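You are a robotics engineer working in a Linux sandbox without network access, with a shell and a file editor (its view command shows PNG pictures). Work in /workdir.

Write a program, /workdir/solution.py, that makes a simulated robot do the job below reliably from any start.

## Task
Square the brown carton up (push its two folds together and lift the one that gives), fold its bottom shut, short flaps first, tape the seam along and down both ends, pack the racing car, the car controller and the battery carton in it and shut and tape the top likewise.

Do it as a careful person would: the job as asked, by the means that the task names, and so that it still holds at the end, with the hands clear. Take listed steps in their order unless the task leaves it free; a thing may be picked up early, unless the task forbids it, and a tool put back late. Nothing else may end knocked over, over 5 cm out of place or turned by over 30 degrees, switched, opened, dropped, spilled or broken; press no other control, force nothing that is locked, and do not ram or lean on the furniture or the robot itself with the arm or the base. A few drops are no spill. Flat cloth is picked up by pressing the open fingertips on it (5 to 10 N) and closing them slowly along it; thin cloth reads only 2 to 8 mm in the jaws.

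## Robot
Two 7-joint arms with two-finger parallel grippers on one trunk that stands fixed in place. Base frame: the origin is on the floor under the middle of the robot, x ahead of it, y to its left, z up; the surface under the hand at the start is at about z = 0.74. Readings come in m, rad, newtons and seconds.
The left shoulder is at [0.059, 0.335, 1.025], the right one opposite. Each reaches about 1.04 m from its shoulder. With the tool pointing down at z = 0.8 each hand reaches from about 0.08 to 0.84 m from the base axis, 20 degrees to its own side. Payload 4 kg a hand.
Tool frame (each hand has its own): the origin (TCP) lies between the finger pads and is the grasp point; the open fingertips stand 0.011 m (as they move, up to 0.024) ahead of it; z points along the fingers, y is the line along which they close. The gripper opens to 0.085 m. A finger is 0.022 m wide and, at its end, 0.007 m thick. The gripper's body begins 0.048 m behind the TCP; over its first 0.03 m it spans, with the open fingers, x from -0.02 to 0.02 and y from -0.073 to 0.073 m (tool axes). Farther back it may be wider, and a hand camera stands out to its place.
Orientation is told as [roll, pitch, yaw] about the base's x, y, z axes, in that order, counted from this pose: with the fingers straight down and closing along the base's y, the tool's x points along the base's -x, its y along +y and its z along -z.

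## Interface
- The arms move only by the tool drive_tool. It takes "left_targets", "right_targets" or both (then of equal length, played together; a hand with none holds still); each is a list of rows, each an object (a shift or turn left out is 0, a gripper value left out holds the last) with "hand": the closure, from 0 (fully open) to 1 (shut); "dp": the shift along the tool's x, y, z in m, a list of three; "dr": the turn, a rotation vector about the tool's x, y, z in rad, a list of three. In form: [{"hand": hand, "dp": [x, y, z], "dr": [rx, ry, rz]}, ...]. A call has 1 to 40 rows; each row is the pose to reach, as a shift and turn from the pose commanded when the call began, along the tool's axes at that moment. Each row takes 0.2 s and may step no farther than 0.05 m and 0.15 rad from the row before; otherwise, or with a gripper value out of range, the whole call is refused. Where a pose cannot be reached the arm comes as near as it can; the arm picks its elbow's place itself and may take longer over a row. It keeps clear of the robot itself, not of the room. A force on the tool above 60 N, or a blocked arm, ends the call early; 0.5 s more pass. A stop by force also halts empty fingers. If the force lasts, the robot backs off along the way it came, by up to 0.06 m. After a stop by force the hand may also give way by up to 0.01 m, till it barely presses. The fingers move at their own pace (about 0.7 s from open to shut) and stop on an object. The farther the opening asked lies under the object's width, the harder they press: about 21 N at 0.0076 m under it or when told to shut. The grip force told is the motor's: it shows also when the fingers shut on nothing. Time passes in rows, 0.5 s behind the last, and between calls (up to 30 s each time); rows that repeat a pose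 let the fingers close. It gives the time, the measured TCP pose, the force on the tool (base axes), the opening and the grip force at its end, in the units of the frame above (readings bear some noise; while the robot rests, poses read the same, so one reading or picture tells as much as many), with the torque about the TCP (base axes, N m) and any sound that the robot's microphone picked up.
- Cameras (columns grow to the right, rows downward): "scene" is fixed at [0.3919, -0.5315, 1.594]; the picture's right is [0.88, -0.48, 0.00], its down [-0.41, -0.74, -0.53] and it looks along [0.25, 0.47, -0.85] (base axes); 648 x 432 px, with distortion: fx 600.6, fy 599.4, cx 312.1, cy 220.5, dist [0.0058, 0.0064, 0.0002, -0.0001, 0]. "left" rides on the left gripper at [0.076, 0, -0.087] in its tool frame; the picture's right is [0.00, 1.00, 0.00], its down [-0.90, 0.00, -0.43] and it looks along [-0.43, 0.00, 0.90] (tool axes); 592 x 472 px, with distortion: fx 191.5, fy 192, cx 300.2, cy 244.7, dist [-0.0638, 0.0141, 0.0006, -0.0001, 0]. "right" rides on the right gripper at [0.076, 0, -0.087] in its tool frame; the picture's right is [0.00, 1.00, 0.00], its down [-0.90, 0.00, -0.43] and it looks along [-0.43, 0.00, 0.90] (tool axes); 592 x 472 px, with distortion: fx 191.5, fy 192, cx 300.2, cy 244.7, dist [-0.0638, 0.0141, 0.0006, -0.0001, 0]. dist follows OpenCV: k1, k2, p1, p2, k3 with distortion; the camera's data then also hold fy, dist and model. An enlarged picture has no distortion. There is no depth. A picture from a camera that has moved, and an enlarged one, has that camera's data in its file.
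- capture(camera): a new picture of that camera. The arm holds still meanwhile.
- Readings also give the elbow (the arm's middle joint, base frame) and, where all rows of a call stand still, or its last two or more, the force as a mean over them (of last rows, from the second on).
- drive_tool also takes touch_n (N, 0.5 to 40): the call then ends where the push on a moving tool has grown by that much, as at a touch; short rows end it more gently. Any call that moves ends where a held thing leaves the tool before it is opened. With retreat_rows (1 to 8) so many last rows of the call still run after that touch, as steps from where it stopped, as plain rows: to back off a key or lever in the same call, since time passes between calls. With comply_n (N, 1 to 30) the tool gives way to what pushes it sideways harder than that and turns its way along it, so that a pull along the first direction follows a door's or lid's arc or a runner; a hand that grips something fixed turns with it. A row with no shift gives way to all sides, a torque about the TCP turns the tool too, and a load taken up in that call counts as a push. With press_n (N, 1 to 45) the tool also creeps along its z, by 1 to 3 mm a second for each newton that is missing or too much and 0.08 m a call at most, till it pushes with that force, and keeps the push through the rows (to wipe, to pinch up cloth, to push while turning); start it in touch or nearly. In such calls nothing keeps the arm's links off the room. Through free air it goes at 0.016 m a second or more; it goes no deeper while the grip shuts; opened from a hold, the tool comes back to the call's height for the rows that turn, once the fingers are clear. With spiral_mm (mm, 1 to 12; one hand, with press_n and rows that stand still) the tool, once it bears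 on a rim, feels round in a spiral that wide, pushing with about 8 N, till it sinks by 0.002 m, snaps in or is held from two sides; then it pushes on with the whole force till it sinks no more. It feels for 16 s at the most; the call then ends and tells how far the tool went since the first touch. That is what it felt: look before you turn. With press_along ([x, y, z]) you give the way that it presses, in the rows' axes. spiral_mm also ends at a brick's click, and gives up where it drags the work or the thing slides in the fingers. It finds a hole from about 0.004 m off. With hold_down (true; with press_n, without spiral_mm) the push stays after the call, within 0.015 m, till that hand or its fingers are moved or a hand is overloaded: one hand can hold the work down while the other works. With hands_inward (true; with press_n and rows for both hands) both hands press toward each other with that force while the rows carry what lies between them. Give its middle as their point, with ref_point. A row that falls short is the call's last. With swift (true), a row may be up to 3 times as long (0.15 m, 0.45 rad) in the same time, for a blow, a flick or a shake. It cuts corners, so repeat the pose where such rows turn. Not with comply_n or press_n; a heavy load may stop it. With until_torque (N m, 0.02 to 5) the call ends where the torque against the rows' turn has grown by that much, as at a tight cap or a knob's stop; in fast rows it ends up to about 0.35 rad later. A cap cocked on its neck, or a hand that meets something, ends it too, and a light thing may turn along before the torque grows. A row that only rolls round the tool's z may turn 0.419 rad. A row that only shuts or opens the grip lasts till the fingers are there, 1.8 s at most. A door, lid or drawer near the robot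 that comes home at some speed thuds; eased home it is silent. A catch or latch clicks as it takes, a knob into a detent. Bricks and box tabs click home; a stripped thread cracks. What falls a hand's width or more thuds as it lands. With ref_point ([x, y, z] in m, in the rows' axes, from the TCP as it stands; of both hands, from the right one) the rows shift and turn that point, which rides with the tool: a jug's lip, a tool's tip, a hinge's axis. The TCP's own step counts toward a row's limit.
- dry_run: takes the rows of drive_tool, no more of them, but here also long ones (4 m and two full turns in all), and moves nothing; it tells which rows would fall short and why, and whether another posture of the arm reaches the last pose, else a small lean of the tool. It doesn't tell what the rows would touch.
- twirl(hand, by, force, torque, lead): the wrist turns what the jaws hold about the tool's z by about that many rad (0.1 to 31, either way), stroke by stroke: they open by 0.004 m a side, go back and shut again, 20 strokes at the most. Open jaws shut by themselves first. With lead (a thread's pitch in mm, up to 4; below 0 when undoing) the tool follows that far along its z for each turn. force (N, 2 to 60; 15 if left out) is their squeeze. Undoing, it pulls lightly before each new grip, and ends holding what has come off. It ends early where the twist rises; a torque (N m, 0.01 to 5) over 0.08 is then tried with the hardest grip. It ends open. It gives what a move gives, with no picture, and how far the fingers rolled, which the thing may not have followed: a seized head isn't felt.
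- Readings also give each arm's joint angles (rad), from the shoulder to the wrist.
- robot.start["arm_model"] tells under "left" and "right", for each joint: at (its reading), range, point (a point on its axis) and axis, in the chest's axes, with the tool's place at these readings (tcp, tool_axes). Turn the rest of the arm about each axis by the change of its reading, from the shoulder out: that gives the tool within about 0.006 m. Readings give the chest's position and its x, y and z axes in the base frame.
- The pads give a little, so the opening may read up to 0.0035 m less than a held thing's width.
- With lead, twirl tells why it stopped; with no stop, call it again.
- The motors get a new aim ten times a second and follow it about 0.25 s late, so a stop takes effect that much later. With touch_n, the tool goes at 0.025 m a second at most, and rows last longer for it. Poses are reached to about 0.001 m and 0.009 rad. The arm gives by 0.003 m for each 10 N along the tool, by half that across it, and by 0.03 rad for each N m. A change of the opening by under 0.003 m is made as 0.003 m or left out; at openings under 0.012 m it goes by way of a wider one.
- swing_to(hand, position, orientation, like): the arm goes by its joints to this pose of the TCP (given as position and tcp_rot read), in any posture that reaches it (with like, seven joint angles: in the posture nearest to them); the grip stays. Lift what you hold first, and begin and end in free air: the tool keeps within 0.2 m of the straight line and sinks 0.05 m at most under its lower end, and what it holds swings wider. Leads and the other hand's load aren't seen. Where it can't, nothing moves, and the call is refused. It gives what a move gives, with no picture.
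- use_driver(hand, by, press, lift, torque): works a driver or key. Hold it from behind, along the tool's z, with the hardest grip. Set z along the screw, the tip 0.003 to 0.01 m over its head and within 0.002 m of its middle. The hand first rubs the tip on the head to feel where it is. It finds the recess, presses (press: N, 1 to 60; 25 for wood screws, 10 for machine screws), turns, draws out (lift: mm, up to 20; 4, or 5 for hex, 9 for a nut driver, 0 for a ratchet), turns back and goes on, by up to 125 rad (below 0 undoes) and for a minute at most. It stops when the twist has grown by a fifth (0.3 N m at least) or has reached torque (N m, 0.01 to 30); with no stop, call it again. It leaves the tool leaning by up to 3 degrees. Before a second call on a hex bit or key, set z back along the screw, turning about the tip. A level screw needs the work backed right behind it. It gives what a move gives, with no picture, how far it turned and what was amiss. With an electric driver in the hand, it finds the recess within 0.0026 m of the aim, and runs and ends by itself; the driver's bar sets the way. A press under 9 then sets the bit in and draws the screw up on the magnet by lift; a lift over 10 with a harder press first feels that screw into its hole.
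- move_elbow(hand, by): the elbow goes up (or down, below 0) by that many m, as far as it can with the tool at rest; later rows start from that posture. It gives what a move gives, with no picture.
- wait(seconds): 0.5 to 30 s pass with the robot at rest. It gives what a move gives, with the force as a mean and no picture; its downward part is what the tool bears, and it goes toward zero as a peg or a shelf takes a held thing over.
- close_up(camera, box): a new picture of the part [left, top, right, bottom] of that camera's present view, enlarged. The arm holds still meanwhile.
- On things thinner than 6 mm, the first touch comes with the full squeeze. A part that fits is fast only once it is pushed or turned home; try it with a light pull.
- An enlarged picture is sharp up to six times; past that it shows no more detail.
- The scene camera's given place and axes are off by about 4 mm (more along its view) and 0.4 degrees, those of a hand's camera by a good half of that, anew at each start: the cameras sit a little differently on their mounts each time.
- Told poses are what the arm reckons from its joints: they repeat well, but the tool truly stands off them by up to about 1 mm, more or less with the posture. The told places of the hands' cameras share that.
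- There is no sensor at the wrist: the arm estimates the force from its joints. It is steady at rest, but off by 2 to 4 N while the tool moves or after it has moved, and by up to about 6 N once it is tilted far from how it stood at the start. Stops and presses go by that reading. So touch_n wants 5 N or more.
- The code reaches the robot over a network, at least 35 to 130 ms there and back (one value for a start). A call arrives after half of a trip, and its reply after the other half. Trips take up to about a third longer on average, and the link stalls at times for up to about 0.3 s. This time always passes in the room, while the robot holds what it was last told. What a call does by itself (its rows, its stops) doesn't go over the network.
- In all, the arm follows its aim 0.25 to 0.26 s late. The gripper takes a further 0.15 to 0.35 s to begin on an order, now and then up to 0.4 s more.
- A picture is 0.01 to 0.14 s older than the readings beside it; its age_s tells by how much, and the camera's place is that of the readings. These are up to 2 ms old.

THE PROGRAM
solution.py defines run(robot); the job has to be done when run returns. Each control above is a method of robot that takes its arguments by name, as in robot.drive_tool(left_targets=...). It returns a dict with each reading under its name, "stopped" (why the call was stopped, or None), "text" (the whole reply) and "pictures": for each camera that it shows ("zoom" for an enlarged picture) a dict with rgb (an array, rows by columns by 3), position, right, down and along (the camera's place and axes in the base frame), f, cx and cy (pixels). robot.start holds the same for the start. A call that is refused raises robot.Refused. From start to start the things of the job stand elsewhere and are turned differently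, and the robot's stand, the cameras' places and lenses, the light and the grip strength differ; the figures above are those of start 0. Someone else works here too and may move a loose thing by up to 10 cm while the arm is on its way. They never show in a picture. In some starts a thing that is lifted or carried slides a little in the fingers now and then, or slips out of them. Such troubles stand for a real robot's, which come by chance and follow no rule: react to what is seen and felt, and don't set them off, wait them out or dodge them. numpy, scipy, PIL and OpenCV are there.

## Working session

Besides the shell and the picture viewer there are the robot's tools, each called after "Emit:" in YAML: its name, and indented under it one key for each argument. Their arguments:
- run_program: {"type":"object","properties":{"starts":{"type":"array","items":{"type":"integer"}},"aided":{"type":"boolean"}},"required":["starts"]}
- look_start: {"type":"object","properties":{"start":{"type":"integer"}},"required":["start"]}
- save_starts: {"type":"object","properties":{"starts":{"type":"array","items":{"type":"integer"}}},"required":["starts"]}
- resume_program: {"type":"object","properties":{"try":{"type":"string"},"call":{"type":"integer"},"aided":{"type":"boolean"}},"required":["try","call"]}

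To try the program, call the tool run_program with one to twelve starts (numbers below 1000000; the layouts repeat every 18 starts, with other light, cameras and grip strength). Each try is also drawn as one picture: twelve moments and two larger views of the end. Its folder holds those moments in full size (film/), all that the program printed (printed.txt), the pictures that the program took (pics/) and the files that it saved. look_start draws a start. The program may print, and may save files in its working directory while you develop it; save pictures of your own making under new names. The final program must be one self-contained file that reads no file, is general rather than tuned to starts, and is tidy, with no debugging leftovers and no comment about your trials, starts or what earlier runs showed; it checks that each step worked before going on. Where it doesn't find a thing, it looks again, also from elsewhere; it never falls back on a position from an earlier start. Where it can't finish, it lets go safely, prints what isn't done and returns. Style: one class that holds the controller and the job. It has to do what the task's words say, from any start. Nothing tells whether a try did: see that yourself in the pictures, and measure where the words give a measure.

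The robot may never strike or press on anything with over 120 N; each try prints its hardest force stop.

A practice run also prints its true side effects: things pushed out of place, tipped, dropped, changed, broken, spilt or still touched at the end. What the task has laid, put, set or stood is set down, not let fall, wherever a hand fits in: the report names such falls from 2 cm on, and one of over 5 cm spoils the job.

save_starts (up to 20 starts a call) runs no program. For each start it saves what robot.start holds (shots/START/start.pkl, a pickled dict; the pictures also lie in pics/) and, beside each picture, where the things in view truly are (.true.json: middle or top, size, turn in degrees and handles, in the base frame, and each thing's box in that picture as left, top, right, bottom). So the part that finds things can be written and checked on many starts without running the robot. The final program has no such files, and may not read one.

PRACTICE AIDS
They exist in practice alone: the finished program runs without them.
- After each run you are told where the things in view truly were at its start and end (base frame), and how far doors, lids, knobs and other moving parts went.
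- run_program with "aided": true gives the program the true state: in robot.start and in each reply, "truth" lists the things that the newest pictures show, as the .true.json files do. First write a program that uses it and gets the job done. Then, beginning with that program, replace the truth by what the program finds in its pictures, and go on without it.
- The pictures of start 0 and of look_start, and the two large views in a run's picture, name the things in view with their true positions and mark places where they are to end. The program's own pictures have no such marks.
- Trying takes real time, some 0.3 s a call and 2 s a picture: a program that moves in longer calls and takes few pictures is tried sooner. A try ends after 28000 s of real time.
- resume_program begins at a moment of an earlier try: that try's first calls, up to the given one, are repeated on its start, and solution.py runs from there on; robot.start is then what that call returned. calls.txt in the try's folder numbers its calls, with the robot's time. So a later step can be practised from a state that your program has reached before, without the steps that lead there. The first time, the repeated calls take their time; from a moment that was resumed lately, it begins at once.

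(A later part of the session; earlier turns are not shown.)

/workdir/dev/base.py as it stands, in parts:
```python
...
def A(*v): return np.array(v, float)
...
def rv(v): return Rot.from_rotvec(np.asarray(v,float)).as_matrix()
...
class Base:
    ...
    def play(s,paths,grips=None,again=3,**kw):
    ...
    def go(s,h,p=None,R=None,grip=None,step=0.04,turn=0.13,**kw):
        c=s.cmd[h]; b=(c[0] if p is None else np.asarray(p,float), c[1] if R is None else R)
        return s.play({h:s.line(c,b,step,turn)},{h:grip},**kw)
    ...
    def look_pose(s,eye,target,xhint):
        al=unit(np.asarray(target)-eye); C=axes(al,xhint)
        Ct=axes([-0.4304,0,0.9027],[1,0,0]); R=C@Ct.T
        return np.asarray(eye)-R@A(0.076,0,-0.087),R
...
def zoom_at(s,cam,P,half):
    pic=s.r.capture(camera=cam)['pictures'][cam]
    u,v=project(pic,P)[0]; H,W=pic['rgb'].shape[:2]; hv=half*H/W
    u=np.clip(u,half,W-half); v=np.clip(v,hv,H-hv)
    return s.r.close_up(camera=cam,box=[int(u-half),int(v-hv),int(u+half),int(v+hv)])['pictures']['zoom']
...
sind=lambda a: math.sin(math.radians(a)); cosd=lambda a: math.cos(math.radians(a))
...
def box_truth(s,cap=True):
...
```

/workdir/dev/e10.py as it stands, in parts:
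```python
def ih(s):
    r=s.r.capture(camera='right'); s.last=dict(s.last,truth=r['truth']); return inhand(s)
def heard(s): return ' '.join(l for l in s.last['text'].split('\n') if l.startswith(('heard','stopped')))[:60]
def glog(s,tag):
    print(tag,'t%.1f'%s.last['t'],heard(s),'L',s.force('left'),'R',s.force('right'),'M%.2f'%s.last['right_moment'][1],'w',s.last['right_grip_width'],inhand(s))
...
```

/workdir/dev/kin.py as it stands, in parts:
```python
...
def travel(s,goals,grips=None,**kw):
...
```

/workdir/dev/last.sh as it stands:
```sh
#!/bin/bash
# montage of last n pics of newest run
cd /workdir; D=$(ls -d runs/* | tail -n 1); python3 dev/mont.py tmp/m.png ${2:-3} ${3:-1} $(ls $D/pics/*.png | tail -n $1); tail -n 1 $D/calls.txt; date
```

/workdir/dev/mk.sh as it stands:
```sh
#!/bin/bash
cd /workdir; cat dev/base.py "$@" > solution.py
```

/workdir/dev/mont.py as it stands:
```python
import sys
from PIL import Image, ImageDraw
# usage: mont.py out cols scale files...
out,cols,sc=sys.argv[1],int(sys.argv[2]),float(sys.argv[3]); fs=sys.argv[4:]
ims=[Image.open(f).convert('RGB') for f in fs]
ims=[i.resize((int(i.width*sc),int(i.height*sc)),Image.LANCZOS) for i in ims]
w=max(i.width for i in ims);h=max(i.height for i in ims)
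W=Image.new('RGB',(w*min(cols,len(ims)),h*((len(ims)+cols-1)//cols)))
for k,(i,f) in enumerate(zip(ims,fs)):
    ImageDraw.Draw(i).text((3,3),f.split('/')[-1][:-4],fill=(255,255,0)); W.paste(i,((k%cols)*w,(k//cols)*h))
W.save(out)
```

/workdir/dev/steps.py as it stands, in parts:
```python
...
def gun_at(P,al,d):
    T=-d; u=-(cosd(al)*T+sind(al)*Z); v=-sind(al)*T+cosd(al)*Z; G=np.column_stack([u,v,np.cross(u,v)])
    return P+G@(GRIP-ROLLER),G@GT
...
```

Emit:
resume_program:
  try: "035_start13"
  call: 134
  aided: true

```text
start 13: the program crashed; ended at 266 s after 25 calls; force stops 0; side effects: parcel gun is still touched; picture: runs/036_start13/film.png
truly, at the start (base frame, m): brown carton middle [0.652, -0.14, 0.742], turned -82.0 degrees; racing car middle [0.596, 0.073, 0.758], turned 126.0 degrees; brown carton inside top [0.608, -0.146, 0.828], turned -82.0 degrees; car controller middle [0.718, 0.102, 0.756], turned 115.0 degrees; battery carton middle [0.861, 0.111, 0.766], turned 143.0 degrees; brown carton back bottom flap middle [0.584, -0.321, 0.752], turned to 0.0 degrees (shut 90.0, open 0.0); brown carton front bottom flap middle [0.559, -0.153, 0.742], turned to 0.0 degrees (shut 90.0, open 0.0); brown carton left bottom flap middle [0.558, -0.118, 0.749], turned to 0.0 degrees (shut 90.0, open 0.0); brown carton right bottom flap middle [0.593, -0.356, 0.745], turned to -0.0 degrees (shut 90.0, open 0.0); brown carton back wall middle [0.677, -0.308, 0.752], turned to 178.0 degrees (shut 90.0, open 0.0); brown carton left wall middle [0.647, -0.105, 0.749], turned to 2.0 degrees (shut 90.0, open 0.0); brown carton right wall middle [0.682, -0.343, 0.745], turned to 2.0 degrees (shut 90.0, open 0.0); spoiler middle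 [0.665, 0.255, 0.771], turned -90.0 degrees; lamp bar middle [0.62, 0.328, 0.76], turned -90.0 degrees; brown carton back top flap middle [0.77, -0.294, 0.752], turned to 0.0 degrees (shut 90.0, open 0.0); brown carton left top flap middle [0.736, -0.092, 0.749], turned to 0.0 degrees (shut 90.0, open 0.0)
truly, at the end (base frame, m): brown carton middle [0.538, -0.055, 0.876], turned -173.0 degrees; racing car middle [0.597, 0.111, 0.758], turned 139.0 degrees; brown carton inside top [0.548, -0.141, 0.921], turned -173.0 degrees; battery carton middle [0.861, 0.111, 0.766], turned 143.0 degrees; red tape gun middle [0.349, -0.16, 1.015], turned 3.0 degrees; brown carton right wall middle [0.427, -0.156, 0.876], turned to 89.4 degrees (shut 90.0, open 0.0); brown carton right bottom flap middle [0.47, -0.151, 0.923], turned to 90.0 degrees (shut 90.0, open 0.0); brown carton front bottom flap middle [0.543, -0.098, 0.927], turned to 90.3 degrees (shut 90.0, open 0.0); brown carton right top flap middle [0.427, -0.155, 0.787], turned to -0.0 degrees (shut 90.0, open 0.0); brown carton back bottom flap middle [0.552, -0.185, 0.927], turned to 90.1 degrees (shut 90.0, open 0.0); brown carton back wall middle [0.557, -0.227, 0.876], turned to 90.6 degrees (shut 90.0, open 0.0); brown carton left bottom flap middle [0.626, -0.132, 0.923], turned to 90.0 degrees (shut 90.0, open 0.0); brown carton back top flap middle [0.557, -0.228, 0.783], turned to -1.0 degrees (shut 90.0, open 0.0); brown carton left wall middle [0.669, -0.127, 0.876], turned to 89.4 degrees (shut 90.0, open 0.0); brown carton left top flap middle [0.668, -0.127, 0.787], turned to 1.0 degrees (shut 90.0, open 0.0); spoiler middle [0.665, 0.255, 0.771], turned -90.0 degrees
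truly, parts that move: brown carton back bottom flap turns from 90 (shut) to 0 (open) degrees: 0 at the start, 0 to 90.3 on the way, 90.1 at the end; brown carton front bottom flap turns from 90 (shut) to 0 (open) degrees: 0 at the start, 0 to 90.3 on the way, 90.3 at the end; brown carton left bottom flap turns from 90 (shut) to 0 (open) degrees: 0 at the start, 0 to 90 on the way, 90 at the end; brown carton right bottom flap turns from 90 (shut) to 0 (open) degrees: -0 at the start, -0 to 90 on the way, 90 at the end; brown carton back wall turns from 90 (shut) to 0 (open) degrees: 178 at the start, 90.5 to 178 on the way, 90.6 at the end; brown carton left wall turns from 90 (shut) to 0 (open) degrees: 2 at the start, 2 to 89.5 on the way, 89.4 at the end; brown carton right wall turns from 90 (shut) to 0 (open) degrees: 2 at the start, 2 to 89.5 on the way, 89.4 at the end; brown carton back top flap turns from 90 (shut) to 0 (open) degrees: 0 at the start, -1.2 to 2.5 on the way, -1 at the end
held t222.1  L [-0.1 -1.9 -0.9] R [-0.1  2.2 -4.7] M-0.09 w 0.022 (array([ 39., -17.,   1.]), 1.3)
press t223.1  L [-0.1 -2.  -0.9] R [1.5 1.2 1.3] M0.09 w 0.022 (array([ 40., -17.,   1.]), 1.5)
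top t226.4 heard: rip, rip L [ 0.2 -2.  -1.2] R [0.9 2.7 2.9] M-0.60 w 0.022 (array([ 38., -18.,   1.]), 1.2)
hold t235.6  L [ 0.2 -0.3 16.3] R [0.4 2.5 2.6] M-0.58 w 0.022 (array([ 39., -17.,   1.]), 0.7)
[ 0.5396 -0.1432  0.8763] [0.996  0.0896 0.    ]
moved t237.9  L [-8.2 -4.2 15. ] R [ 0.4  1.7 -1.5] M-0.55 w 0.022 (array([ 39., -17.,   1.]), 1.1)
edge t240.2 heard: rip L [-6.7 -4.1 14.5] R [-1.2  3.1 -2.6] M-0.24 w 0.022 (array([ 38., -17.,   1.]), 0.6)
corner t242.0  L [-6.  -4.2 14.5] R [-2.6  2.9 -0.9] M-0.42 w 0.022 (array([ 39., -17.,   0.]), 0.5)
down t243.4  L [-3.6 -3.4 14.2] R [-2.2  3.6 -4.8] M0.24 w 0.022 (array([ 38., -17.,   1.]), 0.5)
down t244.7  L [-3.7 -3.4 13.9] R [-1.7  3.4 -4.3] M0.18 w 0.022 (array([ 38., -17.,   0.]), 0.5)
down t246.2  L [-3.7 -3.5 14.2] R [-2.9  2.5 -3.3] M0.19 w 0.022 (array([ 39., -18.,   0.]), 0.6)
al25 t248.8  L [-3.7 -3.4 14.3] R [ 0.7  3.2 -4.6] M0.01 w 0.022 (array([ 38., -16.,  -0.]), 0.4)
al35 t250.1  L [-3.8 -3.4 14.3] R [-0.4  3.2 -5.8] M0.09 w 0.022 (array([ 38., -16.,   0.]), 0.3)
al42 t251.3  L [-3.8 -3.3 14.3] R [-1.5  3.8 -4.9] M0.03 w 0.022 (array([ 38., -17.,  -0.]), 0.3)
al48 t252.5  L [-3.8 -3.5 14.1] R [-0.5  2.2 -3.3] M-0.10 w 0.022 (array([ 38., -17.,  -0.]), 0.3)
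al54 t253.7 heard: snap L [-3.4 -3.6 14.2] R [-4.4  4.3 -3.1] M0.25 w 0.022 (array([ 39., -16.,  -0.]), 0.2)
al60 t254.8  L [-0.8 -3.2 13.3] R [-5.9  2.7  1.7] M0.35 w 0.022 (array([ 39., -17.,  -0.]), -0.2)
off t256.8  L [-1.3 -3.  13.2] R [ 0.1  2.6 -4.7] M-0.02 w 0.022 (array([ 38., -17.,  -0.]), -0.2)
travel left short by 0.018829336123498606
[-0.232, 1.34, -1.086, 2.531, 0.274, -1.11, 0.892] [-0.922, 0.784, -0.627, 2.29, -0.948, 1.283, 0.148]
short
```

```bash
cd /workdir; tail -n 4 runs/036_start13/calls.txt
cat > dev/e11.py <<'EOF'
exec_marker=0
def run(robot):
    s=Base(robot); s.strict=0
    C,d,e,ax,th=box_truth(s); d=d*np.sign(d[0]); l=np.cross(Z,d); top=C+0.054*Z
    s.go('right',s.cmd['right'][0]+0.1*Z); s.go('right',s.cmd['right'][0]-0.15*Y+0.1*X)
    s.go('left',s.cmd['left'][0]+0.1*Z+0.1*X)
    p,R=s.look_pose(top+0.05*l-0.22*d+0.14*Z,top-0.16*d-0.03*Z,-d)
    travel(s,{'left':(p,R)}); zoom_at(s,'left',top-0.12*d-0.02*Z,90)
    robot.capture(camera='scene')
EOF
dev/mk.sh dev/kin.py dev/steps.py dev/e11.py
```

```text
156 256.9 s capture
157 258.6 s drive_tool
158 259.8 s drive_tool
159 265.6 s drive_tool
```

View /workdir/runs/036_start13/film.png

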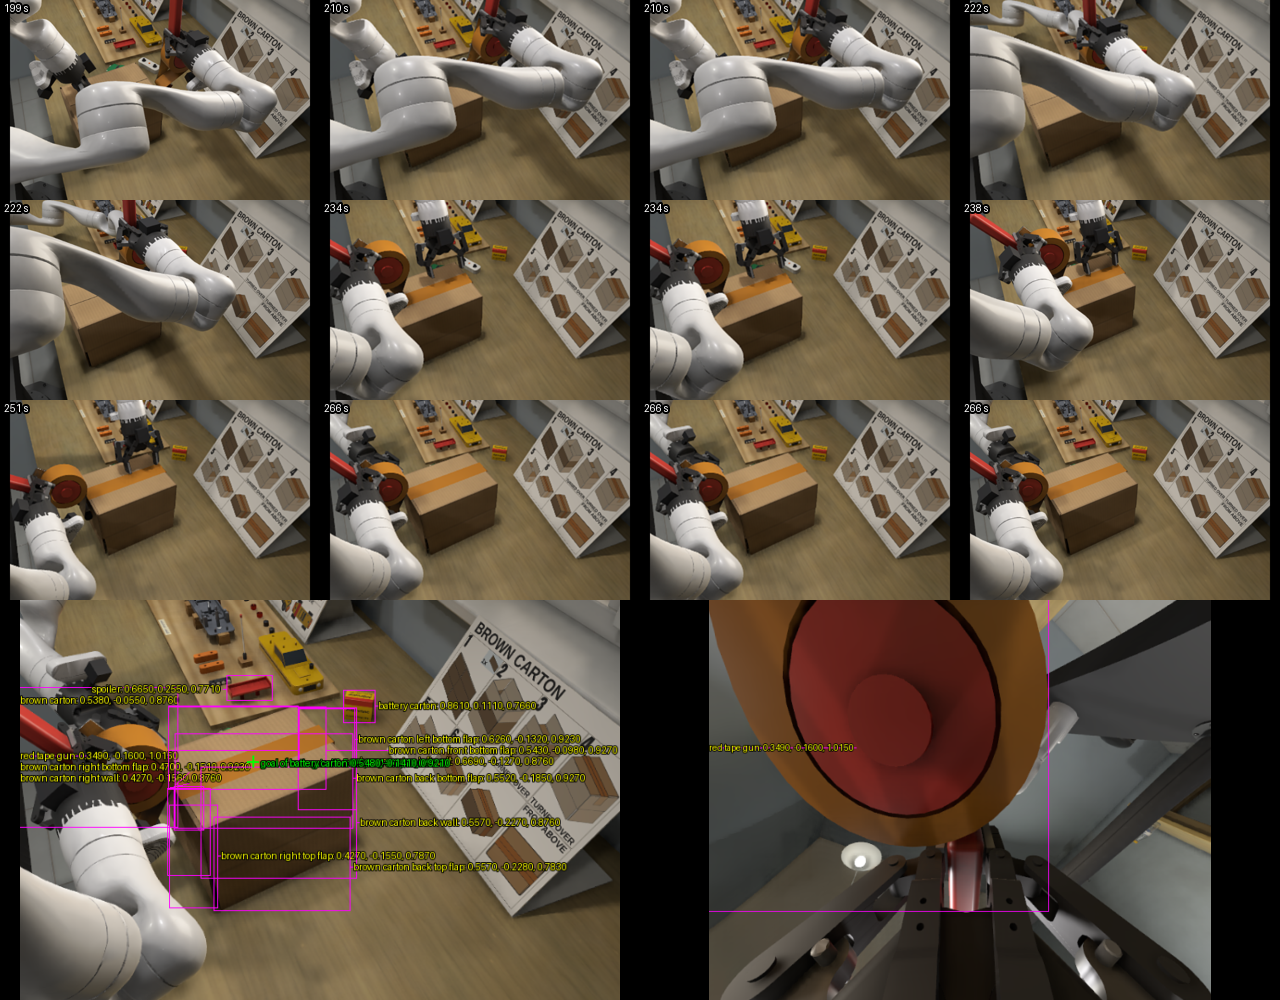

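Emit:
resume_program:
  try: "036_start13"
  call: 157
  aided: true

```text
start 13: the program ran to its end; ended at 271 s after 8 calls; force stops 0; side effects: parcel gun is still touched; picture: runs/037_start13/film.png
truly, at the start (base frame, m): brown carton middle [0.652, -0.14, 0.742], turned -82.0 degrees; racing car middle [0.596, 0.073, 0.758], turned 126.0 degrees; brown carton inside top [0.608, -0.146, 0.828], turned -82.0 degrees; car controller middle [0.718, 0.102, 0.756], turned 115.0 degrees; battery carton middle [0.861, 0.111, 0.766], turned 143.0 degrees; brown carton back bottom flap middle [0.584, -0.321, 0.752], turned to 0.0 degrees (shut 90.0, open 0.0); brown carton front bottom flap middle [0.559, -0.153, 0.742], turned to 0.0 degrees (shut 90.0, open 0.0); brown carton left bottom flap middle [0.558, -0.118, 0.749], turned to 0.0 degrees (shut 90.0, open 0.0); brown carton right bottom flap middle [0.593, -0.356, 0.745], turned to -0.0 degrees (shut 90.0, open 0.0); brown carton back wall middle [0.677, -0.308, 0.752], turned to 178.0 degrees (shut 90.0, open 0.0); brown carton left wall middle [0.647, -0.105, 0.749], turned to 2.0 degrees (shut 90.0, open 0.0); brown carton right wall middle [0.682, -0.343, 0.745], turned to 2.0 degrees (shut 90.0, open 0.0); spoiler middle [0.665, 0.255, 0.771], turned -90.0 degrees; lamp bar middle [0.62, 0.328, 0.76], turned -90.0 degrees; brown carton back top flap middle [0.77, -0.294, 0.752], turned to 0.0 degrees (shut 90.0, open 0.0); brown carton left top flap middle [0.736, -0.092, 0.749], turned to 0.0 degrees (shut 90.0, open 0.0)
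truly, at the end (base frame, m): brown carton middle [0.538, -0.055, 0.876], turned -173.0 degrees; car controller middle [0.718, 0.102, 0.756], turned 115.0 degrees; battery carton middle [0.861, 0.111, 0.766], turned 143.0 degrees; red tape gun middle [0.452, -0.305, 1.109], turned 21.0 degrees; brown carton right bottom flap middle [0.47, -0.151, 0.923], turned to 90.0 degrees (shut 90.0, open 0.0); brown carton right wall middle [0.427, -0.156, 0.876], turned to 89.4 degrees (shut 90.0, open 0.0); brown carton front bottom flap middle [0.543, -0.098, 0.927], turned to 90.3 degrees (shut 90.0, open 0.0); brown carton back bottom flap middle [0.552, -0.185, 0.927], turned to 90.1 degrees (shut 90.0, open 0.0); brown carton right top flap middle [0.427, -0.155, 0.787], turned to -0.0 degrees (shut 90.0, open 0.0); brown carton back wall middle [0.557, -0.227, 0.876], turned to 90.6 degrees (shut 90.0, open 0.0); brown carton left bottom flap middle [0.626, -0.132, 0.923], turned to 90.0 degrees (shut 90.0, open 0.0); brown carton front top flap middle [0.538, -0.055, 0.783], turned to 0.9 degrees (shut 90.0, open 0.0); brown carton back top flap middle [0.557, -0.228, 0.783], turned to -1.0 degrees (shut 90.0, open 0.0); brown carton left wall middle [0.669, -0.127, 0.876], turned to 89.4 degrees (shut 90.0, open 0.0)
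truly, parts that move: brown carton back bottom flap turns from 90 (shut) to 0 (open) degrees: 0 at the start, 0 to 90.3 on the way, 90.1 at the end; brown carton front bottom flap turns from 90 (shut) to 0 (open) degrees: 0 at the start, 0 to 90.3 on the way, 90.3 at the end; brown carton left bottom flap turns from 90 (shut) to 0 (open) degrees: 0 at the start, 0 to 90 on the way, 90 at the end; brown carton right bottom flap turns from 90 (shut) to 0 (open) degrees: -0 at the start, -0 to 90 on the way, 90 at the end; brown carton back wall turns from 90 (shut) to 0 (open) degrees: 178 at the start, 90.6 to 178 on the way, 90.6 at the end; brown carton left wall turns from 90 (shut) to 0 (open) degrees: 2 at the start, 2 to 89.4 on the way, 89.4 at the end; brown carton right wall turns from 90 (shut) to 0 (open) degrees: 2 at the start, 2 to 89.4 on the way, 89.4 at the end; brown carton back top flap turns from 90 (shut) to 0 (open) degrees: 0 at the start, -1.2 to 2.5 on the way, -1 at the end
NOTE t262.9 ['left hand out of reach, approached as far as the arm can: row 2 (row 2: joint 4 at its end (1 is at the shoulder); short by 0.007 ']
```

```bash
cd /workdir; dev/last.sh 3 3 0.9
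```

```text
165 270.7 s capture
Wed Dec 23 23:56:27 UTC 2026
```

View /workdir/tmp/m.png

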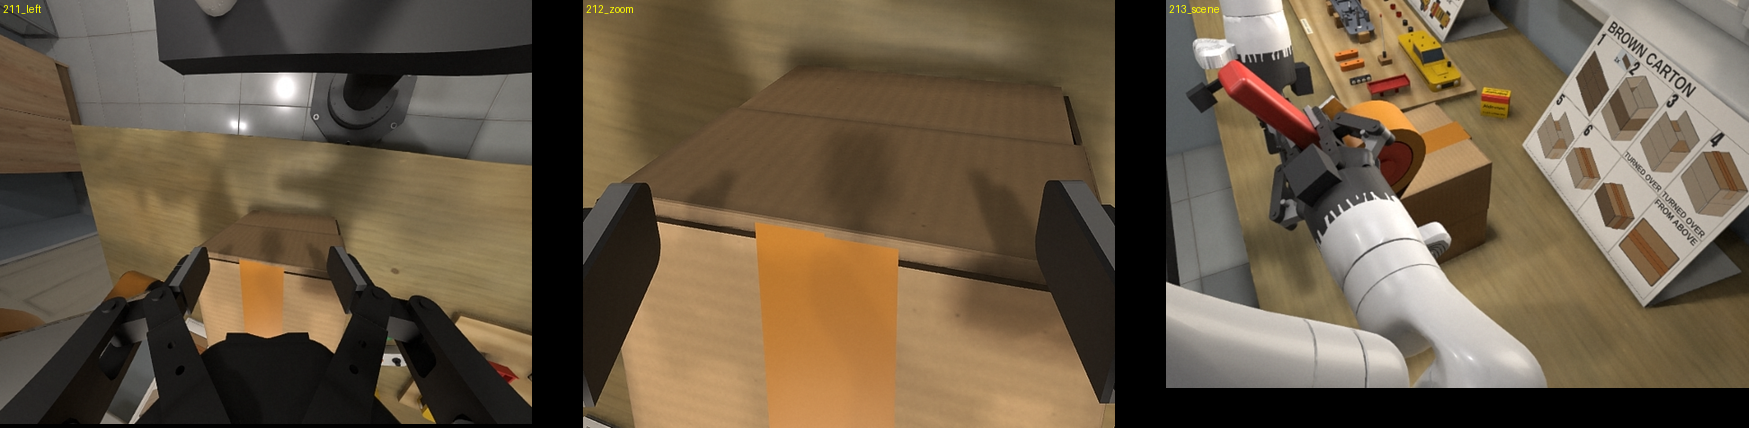

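```bash
cd /workdir; sed -n 138,150p runs/036_start13/calls.txt
python3 - <<'EOF'
s=open('dev/e10.py').read()
s=s[:s.index('def run')]+'''def run(robot):
    s=Base(robot); s.note=lambda:None
    s.go('left',s.cmd['left'][0]+A(-0.009,-0.004,-0.002),step=0.005)
    C,d,e,ax,th=box_truth(s); d=d*np.sign(d[0]); l=np.cross(Z,d); top=C+0.054*Z
    b=math.radians(ih(s)[1]); glog(s,'held'); print(C,d)
    if s.last['right_grip_width']<0.01: return
    def gun(P,al):
        p,R=gun_at(P,al,d); return p,R@rv(Y*b)
    K=top-0.1235*d
    arc=lambda f:gun(K+(0.012-np.interp(f,[0,90],[0.002,0.001]))*(-sind(f)*d+cosd(f)*Z),10)
    s.play({'right':[arc(f) for f in (15,30,45,60,75,90)]}); glog(s,'corner')
    for k,o in enumerate((0.002,0.003,0.004,0.005,0.0065,0.008,0.01)):
        s.go('right',*gun(K+(o-0.012)*d-(k+1)*0.009*Z,10),step=0.003); glog(s,'down%.4f'%o)
    k=0.063
    s.go('right',*gun(K-0.007*d-k*Z,10))
    for al in (42,48,54):
        s.go('right',*gun(K-0.007*d-k*Z,al),turn=0.07); glog(s,'al%d'%al)
    s.go('right',*gun(K-0.04*d-k*Z,al),step=0.01); ih(s); glog(s,'off')
    C,d,e,ax,th=box_truth(s); d=d*np.sign(d[0]); l=np.cross(Z,d); top=C+0.054*Z; s.strict=0; print(C,d)
    s.go('right',s.cmd['right'][0]+0.1*Z); s.go('right',s.cmd['right'][0]-0.15*Y+0.1*X)
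    s.go('left',s.cmd['left'][0]+0.1*Z)
    p,R=s.look_pose(top+0.05*l-0.22*d+0.14*Z,top-0.16*d-0.03*Z,-d)
    travel(s,{'left':(p,R)}); zoom_at(s,'left',top-0.12*d-0.02*Z,90)
'''
open('dev/e12.py','w').write(s)
EOF
dev/mk.sh dev/kin.py dev/steps.py dev/e12.py
```

```text
138 226.4 s drive_tool
139 232.2 s drive_tool
140 234.2 s drive_tool
141 235.6 s drive_tool
142 237.9 s drive_tool
143 238.0 s capture
144 240.2 s drive_tool
145 242.0 s drive_tool
146 243.4 s drive_tool
147 244.7 s drive_tool
148 246.2 s drive_tool
149 248.8 s drive_tool
150 250.1 s drive_tool
```

Emit:
resume_program:
  try: "036_start13"
  call: 144
  aided: true

```text
start 13: the program ran to its end; ended at 274 s after 24 calls; force stops 0; side effects: parcel gun is still touched; picture: runs/038_start13/film.png
truly, at the start (base frame, m): brown carton middle [0.652, -0.14, 0.742], turned -82.0 degrees; racing car middle [0.596, 0.073, 0.758], turned 126.0 degrees; brown carton inside top [0.608, -0.146, 0.828], turned -82.0 degrees; car controller middle [0.718, 0.102, 0.756], turned 115.0 degrees; battery carton middle [0.861, 0.111, 0.766], turned 143.0 degrees; brown carton back bottom flap middle [0.584, -0.321, 0.752], turned to 0.0 degrees (shut 90.0, open 0.0); brown carton front bottom flap middle [0.559, -0.153, 0.742], turned to 0.0 degrees (shut 90.0, open 0.0); brown carton left bottom flap middle [0.558, -0.118, 0.749], turned to 0.0 degrees (shut 90.0, open 0.0); brown carton right bottom flap middle [0.593, -0.356, 0.745], turned to -0.0 degrees (shut 90.0, open 0.0); brown carton back wall middle [0.677, -0.308, 0.752], turned to 178.0 degrees (shut 90.0, open 0.0); brown carton left wall middle [0.647, -0.105, 0.749], turned to 2.0 degrees (shut 90.0, open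 0.0); brown carton right wall middle [0.682, -0.343, 0.745], turned to 2.0 degrees (shut 90.0, open 0.0); spoiler middle [0.665, 0.255, 0.771], turned -90.0 degrees; lamp bar middle [0.62, 0.328, 0.76], turned -90.0 degrees; brown carton back top flap middle [0.77, -0.294, 0.752], turned to 0.0 degrees (shut 90.0, open 0.0); brown carton left top flap middle [0.736, -0.092, 0.749], turned to 0.0 degrees (shut 90.0, open 0.0)
truly, at the end (base frame, m): brown carton middle [0.531, -0.056, 0.876], turned -174.0 degrees; racing car middle [0.597, 0.111, 0.758], turned 139.0 degrees; car controller middle [0.718, 0.102, 0.756], turned 115.0 degrees; battery carton middle [0.861, 0.111, 0.766], turned 143.0 degrees; red tape gun middle [0.436, -0.312, 1.109], turned 5.0 degrees; brown carton right bottom flap middle [0.461, -0.152, 0.923], turned to 90.0 degrees (shut 90.0, open 0.0); brown carton right wall middle [0.418, -0.156, 0.876], turned to 89.4 degrees (shut 90.0, open 0.0); brown carton front bottom flap middle [0.535, -0.099, 0.927], turned to 90.3 degrees (shut 90.0, open 0.0); brown carton back bottom flap middle [0.544, -0.186, 0.927], turned to 90.1 degrees (shut 90.0, open 0.0); brown carton right top flap middle [0.418, -0.156, 0.787], turned to -0.0 degrees (shut 90.0, open 0.0); brown carton back wall middle [0.548, -0.229, 0.876], turned to 90.6 degrees (shut 90.0, open 0.0); brown carton left bottom flap middle [0.618, -0.134, 0.923], turned to 90.0 degrees (shut 90.0, open 0.0); brown carton front top flap middle [0.531, -0.057, 0.783], turned to 1.0 degrees (shut 90.0, open 0.0); brown carton back top flap middle [0.548, -0.23, 0.783], turned to -0.7 degrees (shut 90.0, open 0.0); brown carton left wall middle [0.661, -0.129, 0.876], turned to 89.4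 degrees (shut 90.0, open 0.0)
truly, parts that move: brown carton back bottom flap turns from 90 (shut) to 0 (open) degrees: 0 at the start, 0 to 90.3 on the way, 90.1 at the end; brown carton front bottom flap turns from 90 (shut) to 0 (open) degrees: 0 at the start, 0 to 90.3 on the way, 90.3 at the end; brown carton left bottom flap turns from 90 (shut) to 0 (open) degrees: 0 at the start, 0 to 90 on the way, 90 at the end; brown carton right bottom flap turns from 90 (shut) to 0 (open) degrees: -0 at the start, -0 to 90 on the way, 90 at the end; brown carton back wall turns from 90 (shut) to 0 (open) degrees: 178 at the start, 90.6 to 178 on the way, 90.6 at the end; brown carton left wall turns from 90 (shut) to 0 (open) degrees: 2 at the start, 2 to 89.4 on the way, 89.4 at the end; brown carton right wall turns from 90 (shut) to 0 (open) degrees: 2 at the start, 2 to 89.4 on the way, 89.4 at the end; brown carton back top flap turns from 90 (shut) to 0 (open) degrees: 0 at the start, -1.2 to 2.5 on the way, -0.7 at the end
held t241.4  L [ 0.2 -1.3 15.7] R [-1.   2.8 -2.6] M-0.31 w 0.022 (array([ 38., -17.,   1.]), 0.6)
[ 0.5406 -0.1435  0.876 ] [0.996  0.0898 0.    ]
corner t244.2  L [ 0.4 -1.7 15.5] R [-1.1  1.6 -4.8] M-0.04 w 0.022 (array([ 39., -17.,   0.]), 0.8)
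down0.0020 t245.5 heard: rip L [ 0.7 -1.7 15.3] R [-4.4  3.  -2.8] M0.29 w 0.022 (array([ 39., -17.,   0.]), 0.0)
down0.0030 t246.9 heard: rip L [ 0.8 -1.7 15.4] R [-6.6  1.5 -3.5] M0.32 w 0.022 (array([ 38., -17.,  -0.]), -0.7)
down0.0040 t248.3  L [ 1.1 -1.8 15.2] R [-7.   1.9 -4.2] M0.36 w 0.022 (array([ 39., -17.,  -1.]), -0.8)
down0.0050 t249.7 heard: rip L [ 1.2 -1.7 15.2] R [-6.9  1.8 -3.7] M0.44 w 0.0223 (array([ 38., -16.,  -1.]), -0.7)
down0.0065 t251.0  L [ 1.8 -2.1 15.1] R [-9.   2.7 -4. ] M0.56 w 0.0223 (array([ 38., -16.,  -1.]), -0.8)
down0.0080 t252.4  L [ 2.4 -2.3 15.1] R [-7.8  3.2 -1.6] M0.37 w 0.0229 (array([ 38., -15.,  -1.]), -0.7)
down0.0100 t253.8  L [ 2.9 -2.5 14.7] R [-10.3   3.7  -2.5] M0.55 w 0.0229 (array([ 38., -16.,  -1.]), -0.8)
al42 t256.9  L [ 1.8 -2.  15.4] R [ 0.   3.  -5.3] M0.04 w 0.0229 (array([ 38., -15.,  -0.]), -0.4)
al48 t257.9  L [ 1.9 -2.2 15.1] R [ 0.3  2.4 -4.4] M-0.03 w 0.0229 (array([ 39., -16.,  -1.]), -0.5)
al54 t258.9  L [ 2.2 -2.2 15. ] R [-5.1  2.2 -1.1] M0.38 w 0.0229 (array([ 38., -15.,   0.]), 0.0)
off t260.3  L [ 1.7 -1.8 15.4] R [ 0.5  3.5 -4.7] M0.03 w 0.0229 (array([ 38., -16.,   0.]), -0.2)
[ 0.5426 -0.1435  0.876 ] [0.996  0.0896 0.    ]
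```

```bash
cd /workdir; dev/last.sh 2 2 0.9
```

```text
168 273.6 s close_up
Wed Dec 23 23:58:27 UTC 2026
```

View /workdir/tmp/m.png

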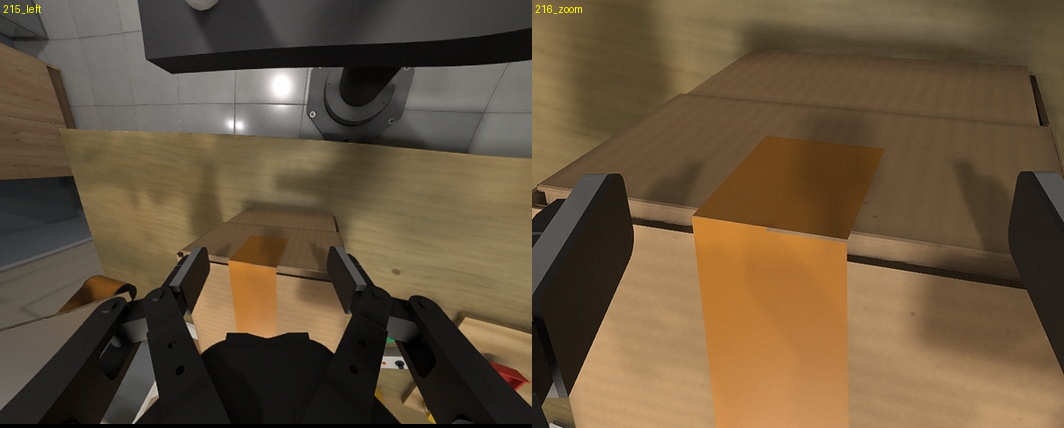

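```bash
cd /workdir; sed -n 144,153p runs/038_start13/calls.txt
python3 - <<'EOF'
s=open('dev/e10.py').read()
s=s[:s.index('def run')]+'''def run(robot):
    s=Base(robot)
    C,d,e,ax,th=box_truth(s); d=d*np.sign(d[0]); l=np.cross(Z,d); top=C+0.054*Z
    b=math.radians(ih(s)[1]); glog(s,'held'); print(C,d)
    if s.last['right_grip_width']<0.01: return
    def gun(P,al):
        p,R=gun_at(P,al,d); return p,R@rv(Y*b)
    K=top-0.1235*d
    s.go('right',*gun(K-0.012*d-0.036*Z,10))
    for k in (0.055,0.07,0.085):
        s.go('right',*gun(K-0.010*d-k*Z,10),step=0.006); glog(s,'k%.3f'%k)
        for al in (44,48,51,54,57):
            s.go('right',*gun(K-0.010*d-k*Z,al),turn=0.1); glog(s,'al%d'%al)
            if 'snap' in heard(s): break
        if 'snap' in heard(s): break
        s.go('right',*gun(K-0.010*d-k*Z,10))
    s.go('right',*gun(K-0.04*d-k*Z,al),step=0.01); ih(s); glog(s,'off')
    s.strict=0
    s.go('right',s.cmd['right'][0]+0.1*Z); s.go('right',s.cmd['right'][0]-0.15*Y+0.1*X)
    s.go('left',s.cmd['left'][0]+0.1*Z)
    p,R=s.look_pose(top+0.05*l-0.22*d+0.14*Z,top-0.16*d-0.03*Z,-d)
    travel(s,{'left':(p,R)}); zoom_at(s,'left',top-0.12*d-0.02*Z,90)
'''
open('dev/e12.py','w').write(s)
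EOF
dev/mk.sh dev/kin.py dev/steps.py dev/e12.py
```

```text
144 240.2 s drive_tool
145 241.4 s drive_tool
146 241.5 s capture
147 241.6 s capture
148 244.2 s drive_tool
149 245.5 s drive_tool
150 246.9 s drive_tool
151 248.3 s drive_tool
152 249.7 s drive_tool
153 251.0 s drive_tool
```

Emit:
resume_program:
  try: "038_start13"
  call: 152
  aided: true

```text
start 13: the program ran to its end; ended at 269 s after 16 calls; force stops 0; side effects: parcel gun is still touched; picture: runs/039_start13/film.png
truly, at the start (base frame, m): brown carton middle [0.652, -0.14, 0.742], turned -82.0 degrees; racing car middle [0.596, 0.073, 0.758], turned 126.0 degrees; brown carton inside top [0.608, -0.146, 0.828], turned -82.0 degrees; car controller middle [0.718, 0.102, 0.756], turned 115.0 degrees; battery carton middle [0.861, 0.111, 0.766], turned 143.0 degrees; brown carton back bottom flap middle [0.584, -0.321, 0.752], turned to 0.0 degrees (shut 90.0, open 0.0); brown carton front bottom flap middle [0.559, -0.153, 0.742], turned to 0.0 degrees (shut 90.0, open 0.0); brown carton left bottom flap middle [0.558, -0.118, 0.749], turned to 0.0 degrees (shut 90.0, open 0.0); brown carton right bottom flap middle [0.593, -0.356, 0.745], turned to -0.0 degrees (shut 90.0, open 0.0); brown carton back wall middle [0.677, -0.308, 0.752], turned to 178.0 degrees (shut 90.0, open 0.0); brown carton left wall middle [0.647, -0.105, 0.749], turned to 2.0 degrees (shut 90.0, open 0.0); brown carton right wall middle [0.682, -0.343, 0.745], turned to 2.0 degrees (shut 90.0, open 0.0); spoiler middle [0.665, 0.255, 0.771], turned -90.0 degrees; lamp bar middle [0.62, 0.328, 0.76], turned -90.0 degrees; brown carton back top flap middle [0.77, -0.294, 0.752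], turned to 0.0 degrees (shut 90.0, open 0.0); brown carton left top flap middle [0.736, -0.092, 0.749], turned to 0.0 degrees (shut 90.0, open 0.0)
truly, at the end (base frame, m): brown carton middle [0.53, -0.057, 0.876], turned -174.0 degrees; racing car middle [0.597, 0.111, 0.758], turned 139.0 degrees; car controller middle [0.718, 0.102, 0.756], turned 115.0 degrees; battery carton middle [0.861, 0.111, 0.766], turned 143.0 degrees; red tape gun middle [0.434, -0.314, 1.12], turned 6.0 degrees; brown carton right bottom flap middle [0.461, -0.152, 0.923], turned to 90.0 degrees (shut 90.0, open 0.0); brown carton right wall middle [0.418, -0.156, 0.876], turned to 89.4 degrees (shut 90.0, open 0.0); brown carton front bottom flap middle [0.535, -0.1, 0.927], turned to 90.3 degrees (shut 90.0, open 0.0); brown carton back bottom flap middle [0.543, -0.187, 0.927], turned to 90.1 degrees (shut 90.0, open 0.0); brown carton right top flap middle [0.418, -0.156, 0.787], turned to -0.0 degrees (shut 90.0, open 0.0); brown carton back wall middle [0.547, -0.23, 0.876], turned to 90.6 degrees (shut 90.0, open 0.0); brown carton left bottom flap middle [0.617, -0.134, 0.923], turned to 90.0 degrees (shut 90.0, open 0.0); brown carton front top flap middle [0.53, -0.057, 0.783], turned to 0.9 degrees (shut 90.0, open 0.0); brown carton back top flap middle [0.547, -0.23, 0.783], turned to -0.6 degrees (shut 90.0, open 0.0); brown carton left wall middle [0.66, -0.13, 0.876], turned to 89.4 degrees (shut 90.0, open 0.0)
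truly, parts that move: brown carton back bottom flap turns from 90 (shut) to 0 (open) degrees: 0 at the start, 0 to 90.2 on the way, 90.1 at the end; brown carton front bottom flap turns from 90 (shut) to 0 (open) degrees: 0 at the start, 0 to 90.3 on the way, 90.3 at the end; brown carton left bottom flap turns from 90 (shut) to 0 (open) degrees: 0 at the start, 0 to 90 on the way, 90 at the end; brown carton right bottom flap turns from 90 (shut) to 0 (open) degrees: -0 at the start, -0 to 90 on the way, 90 at the end; brown carton back wall turns from 90 (shut) to 0 (open) degrees: 178 at the start, 90.6 to 178 on the way, 90.6 at the end; brown carton left wall turns from 90 (shut) to 0 (open) degrees: 2 at the start, 2 to 89.4 on the way, 89.4 at the end; brown carton right wall turns from 90 (shut) to 0 (open) degrees: 2 at the start, 2 to 89.4 on the way, 89.4 at the end; brown carton back top flap turns from 90 (shut) to 0 (open) degrees: 0 at the start, -1.2 to 0 on the way, -0.6 at the end
held t249.7 heard: rip L [ 1.2 -1.7 15.2] R [-6.9  1.8 -3.7] M0.44 w 0.0223 (array([ 38., -16.,  -1.]), -0.8)
[ 0.5403 -0.1436  0.8763] [0.9957 0.0926 0.    ]
NOTE t252.0 ['heard: rip']
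k0.055 t252.0 heard: rip L [ 1.5 -2.  15.3] R [-6.5  4.  -3.4] M0.40 w 0.0223 (array([ 38., -16.,   0.]), -0.4)
al44 t253.8  L [ 1.9 -2.1 15.5] R [ 0.9  2.6 -5.3] M0.05 w 0.0229 (array([ 38., -15.,  -0.]), -0.8)
al48 t254.6  L [ 1.7 -2.1 15.4] R [-0.3  2.9 -4.3] M-0.02 w 0.0229 (array([ 39., -15.,  -1.]), -1.2)
al51 t255.3  L [ 1.9 -2.3 15.4] R [-0.5  3.  -5.5] M0.02 w 0.0229 (array([ 38., -16.,  -0.]), -0.3)
NOTE t256.1 ['heard: snap']
al54 t256.1 heard: snap L [ 1.9 -2.1 15.2] R [-2.6  3.1 -2.8] M0.19 w 0.0229 (array([ 38., -15.,  -1.]), -0.4)
off t257.5  L [ 1.7 -2.4 15.5] R [ 1.5  2.3 -3.3] M-0.03 w 0.0229 (array([ 38., -15.,  -1.]), -0.6)
```

```bash
cd /workdir; dev/last.sh 2 2 0.9
```

```text
168 269.4 s close_up
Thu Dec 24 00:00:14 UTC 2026
```

View /workdir/tmp/m.png

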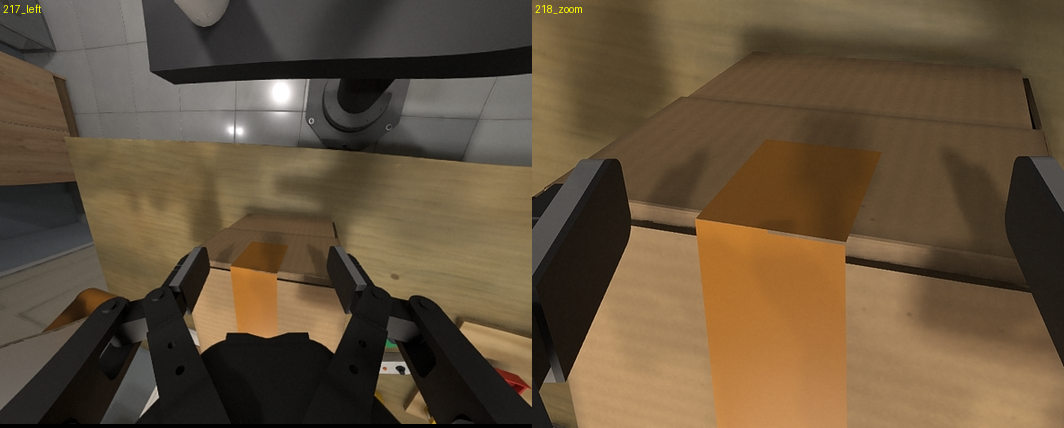

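```bash
cd /workdir
python3 - <<'EOF'
s=open('dev/e10.py').read()
s=s[:s.index('def run')]+'''def run(robot):
    s=Base(robot); s.note=lambda:None
    C,d,e,ax,th=box_truth(s); d=d*np.sign(d[0]); l=np.cross(Z,d); top=C+0.054*Z
    b=math.radians(ih(s)[1]); glog(s,'held')
    if s.last['right_grip_width']<0.01: return
    def gun(P,al):
        p,R=gun_at(P,al,d); return p,R@rv(Y*b)
    P=top+0.1355*d-0.054*Z; al=115
    s.go('right',*gun(P+0.01*d,al),step=0.01); ih(s); glog(s,'near')
    for k,o in enumerate((0.001,0.003,0.005,0.007,0.009,0.011,0.013)):
        s.go('right',*gun(P-o*d,al),step=0.005); glog(s,'o%.3f'%o)
        if 'rip' in heard(s): break
        s.play({'right':[gun(P-o*d+z*Z,al) for z in (0.003,0.006,0.003,0,0,0)]}); glog(s,'  roll')
        if 'rip' in heard(s): break
    o-=0.003
    for z in (0.012,0.022,0.032,0.042,0.05):
        s.go('right',*gun(P-o*d+z*Z,al),step=0.004); glog(s,'z%.3f o%.3f'%(z,o))
'''
open('dev/e12.py','w').write(s)
EOF
dev/mk.sh dev/kin.py dev/steps.py dev/e12.py
```

```text
(no output)
```

Emit:
resume_program:
  try: "033_start13"
  call: 116
  aided: true

```text
start 13: the program ran to its end; ended at 227 s after 23 calls; force stops 0; side effects: parcel back bottom is still touched; parcel front bottom is still touched; parcel gun is still touched; picture: runs/040_start13/film.png
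truly, at the start (base frame, m): brown carton middle [0.652, -0.14, 0.742], turned -82.0 degrees; racing car middle [0.596, 0.073, 0.758], turned 126.0 degrees; brown carton inside top [0.608, -0.146, 0.828], turned -82.0 degrees; car controller middle [0.718, 0.102, 0.756], turned 115.0 degrees; battery carton middle [0.861, 0.111, 0.766], turned 143.0 degrees; brown carton back bottom flap middle [0.584, -0.321, 0.752], turned to 0.0 degrees (shut 90.0, open 0.0); brown carton front bottom flap middle [0.559, -0.153, 0.742], turned to 0.0 degrees (shut 90.0, open 0.0); brown carton left bottom flap middle [0.558, -0.118, 0.749], turned to 0.0 degrees (shut 90.0, open 0.0); brown carton right bottom flap middle [0.593, -0.356, 0.745], turned to -0.0 degrees (shut 90.0, open 0.0); brown carton back wall middle [0.677, -0.308, 0.752], turned to 178.0 degrees (shut 90.0, open 0.0); brown carton left wall middle [0.647, -0.105, 0.749], turned to 2.0 degrees (shut 90.0, open 0.0); brown carton right wall middle [0.682, -0.343, 0.745], turned to 2.0 degrees (shut 90.0, open 0.0); spoiler middle [0.665, 0.255, 0.771], turned -90.0 degrees; lamp bar middle [0.62, 0.328, 0.76], turned -90.0 degrees; brown carton back top flap middle [0.77, -0.294, 0.752], turned to 0.0 degrees (shut 90.0, open 0.0); brown carton left top flap middle [0.736, -0.092, 0.749], turned to 0.0 degrees (shut 90.0, open 0.0)
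truly, at the end (base frame, m): brown carton middle [0.48, -0.082, 0.876], turned -175.0 degrees; racing car middle [0.597, 0.111, 0.758], turned 139.0 degrees; brown carton inside top [0.488, -0.168, 0.921], turned -175.0 degrees; car controller middle [0.718, 0.102, 0.756], turned 115.0 degrees; brown carton right bottom flap middle [0.409, -0.176, 0.923], turned to 90.0 degrees (shut 90.0, open 0.0); red tape gun middle [0.72, -0.147, 1.032], turned -175.0 degrees; brown carton back bottom flap middle [0.49, -0.212, 0.927], turned to 90.3 degrees (shut 90.0, open 0.0); brown carton front bottom flap middle [0.484, -0.125, 0.927], turned to 90.3 degrees (shut 90.0, open 0.0); brown carton right wall middle [0.366, -0.18, 0.876], turned to 89.4 degrees (shut 90.0, open 0.0); brown carton back wall middle [0.494, -0.255, 0.876], turned to 90.6 degrees (shut 90.0, open 0.0); brown carton left bottom flap middle [0.565, -0.161, 0.923], turned to 90.0 degrees (shut 90.0, open 0.0); brown carton right top flap middle [0.366, -0.179, 0.786], turned to -0.0 degrees (shut 90.0, open 0.0); brown carton left wall middle [0.608, -0.158, 0.876], turned to 89.4 degrees (shut 90.0, open 0.0); brown carton back top flap middle [0.494, -0.253, 0.783], turned to 2.3 degrees (shut 90.0, open 0.0); brown carton left top flap middle [0.607, -0.158, 0.787], turned to 1.1 degrees (shut 90.0, open 0.0); carton leaflet middle [0.946, -0.23, 0.873], turned -92.0 degrees
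truly, parts that move: brown carton back bottom flap turns from 90 (shut) to 0 (open) degrees: 0 at the start, 0 to 90.3 on the way, 90.3 at the end; brown carton front bottom flap turns from 90 (shut) to 0 (open) degrees: 0 at the start, 0 to 90.3 on the way, 90.3 at the end; brown carton left bottom flap turns from 90 (shut) to 0 (open) degrees: 0 at the start, 0 to 90 on the way, 90 at the end; brown carton right bottom flap turns from 90 (shut) to 0 (open) degrees: -0 at the start, -0 to 90 on the way, 90 at the end; brown carton back wall turns from 90 (shut) to 0 (open) degrees: 178 at the start, 90.5 to 178 on the way, 90.6 at the end; brown carton left wall turns from 90 (shut) to 0 (open) degrees: 2 at the start, 2 to 89.5 on the way, 89.4 at the end; brown carton right wall turns from 90 (shut) to 0 (open) degrees: 2 at the start, 2 to 89.5 on the way, 89.4 at the end; brown carton back top flap turns from 90 (shut) to 0 (open) degrees: 0 at the start, 0 to 2.3 on the way, 2.3 at the end
held t199.1  L [ 1.9  0.6 21.1] R [-1.8  3.  -5. ] M-0.14 w 0.022 (array([ 38., -17.,   2.]), 1.6)
near t201.2  L [ 2.   0.6 20.9] R [-0.5  4.1 -4. ] M-0.32 w 0.022 (array([ 38., -17.,   1.]), 1.4)
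o0.001 t202.5  L [ 2.   0.7 21.1] R [ 1.7  3.2 -4.9] M-0.34 w 0.022 (array([ 38., -18.,   1.]), 1.9)
  roll t205.0  L [ 2.   0.5 21. ] R [ 2.7  2.7 -4.6] M-0.55 w 0.022 (array([ 39., -17.,   1.]), 1.2)
o0.003 t205.8  L [ 1.9  0.7 21.1] R [ 2.5  3.6 -3.1] M-0.73 w 0.022 (array([ 38., -18.,   1.]), 1.1)
  roll t207.6  L [ 2.   0.6 21.2] R [ 4.6  3.  -4.2] M-0.69 w 0.022 (array([ 38., -18.,   1.]), 1.8)
o0.005 t208.3  L [ 2.   0.6 21. ] R [ 3.7  3.8 -3.7] M-0.73 w 0.022 (array([ 39., -18.,   2.]), 1.7)
  roll t210.1  L [ 1.9  0.6 21.1] R [ 3.6  3.3 -3.3] M-0.74 w 0.022 (array([ 38., -18.,   2.]), 2.4)
o0.007 t210.9  L [ 1.8  0.6 21.2] R [ 4.6  2.6 -2.9] M-0.86 w 0.0223 (array([ 38., -19.,   2.]), 2.2)
  roll t212.7  L [ 1.8  0.6 21.1] R [ 3.6  3.2 -4.8] M-0.81 w 0.0223 (array([ 38., -18.,   1.]), 1.6)
o0.009 t213.5  L [ 1.7  0.5 21.1] R [ 3.8  2.8 -4.8] M-0.94 w 0.0223 (array([ 38., -19.,   1.]), 1.6)
  roll t215.2  L [ 1.8  0.6 21. ] R [ 4.3  3.4 -3.1] M-0.94 w 0.0229 (array([ 38., -19.,   2.]), 2.2)
o0.011 t216.0  L [ 1.7  0.6 21.2] R [ 6.8  3.5 -3.9] M-1.02 w 0.0229 (array([ 37., -19.,   1.]), 1.5)
  roll t217.8  L [ 1.6  0.6 21.2] R [ 4.5  3.3 -3.4] M-0.96 w 0.0229 (array([ 38., -20.,   1.]), 2.1)
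o0.013 t218.6  L [ 1.7  0.5 21.1] R [ 4.9  4.  -4.9] M-1.01 w 0.0229 (array([ 38., -19.,   1.]), 1.5)
  roll t220.4  L [ 1.6  0.4 21.1] R [ 5.2  3.  -3.2] M-0.83 w 0.0232 (array([ 38., -19.,   2.]), 2.1)
z0.012 o0.010 t221.8  L [ 1.6  0.5 21. ] R [ 2.2  1.7 -6.2] M-0.58 w 0.0232 (array([ 38., -19.,   2.]), 2.3)
z0.022 o0.010 t222.9  L [ 1.6  0.6 21.3] R [ 2.2  1.7 -5. ] M-0.57 w 0.0232 (array([ 38., -20.,   1.]), 1.5)
z0.032 o0.010 t224.1  L [ 1.7  0.5 20.9] R [ 1.6  3.5 -5.5] M-0.69 w 0.0232 (array([ 38., -20.,   1.]), 2.2)
z0.042 o0.010 t225.3  L [ 1.7  0.5 21.2] R [ 1.6  1.8 -4.3] M-0.52 w 0.0232 (array([ 38., -20.,   2.]), 2.2)
z0.050 o0.010 t226.5  L [ 1.6  0.5 21.1] R [ 2.4  2.3 -5.8] M-0.54 w 0.0232 (array([ 38., -20.,   2.]), 2.2)
```

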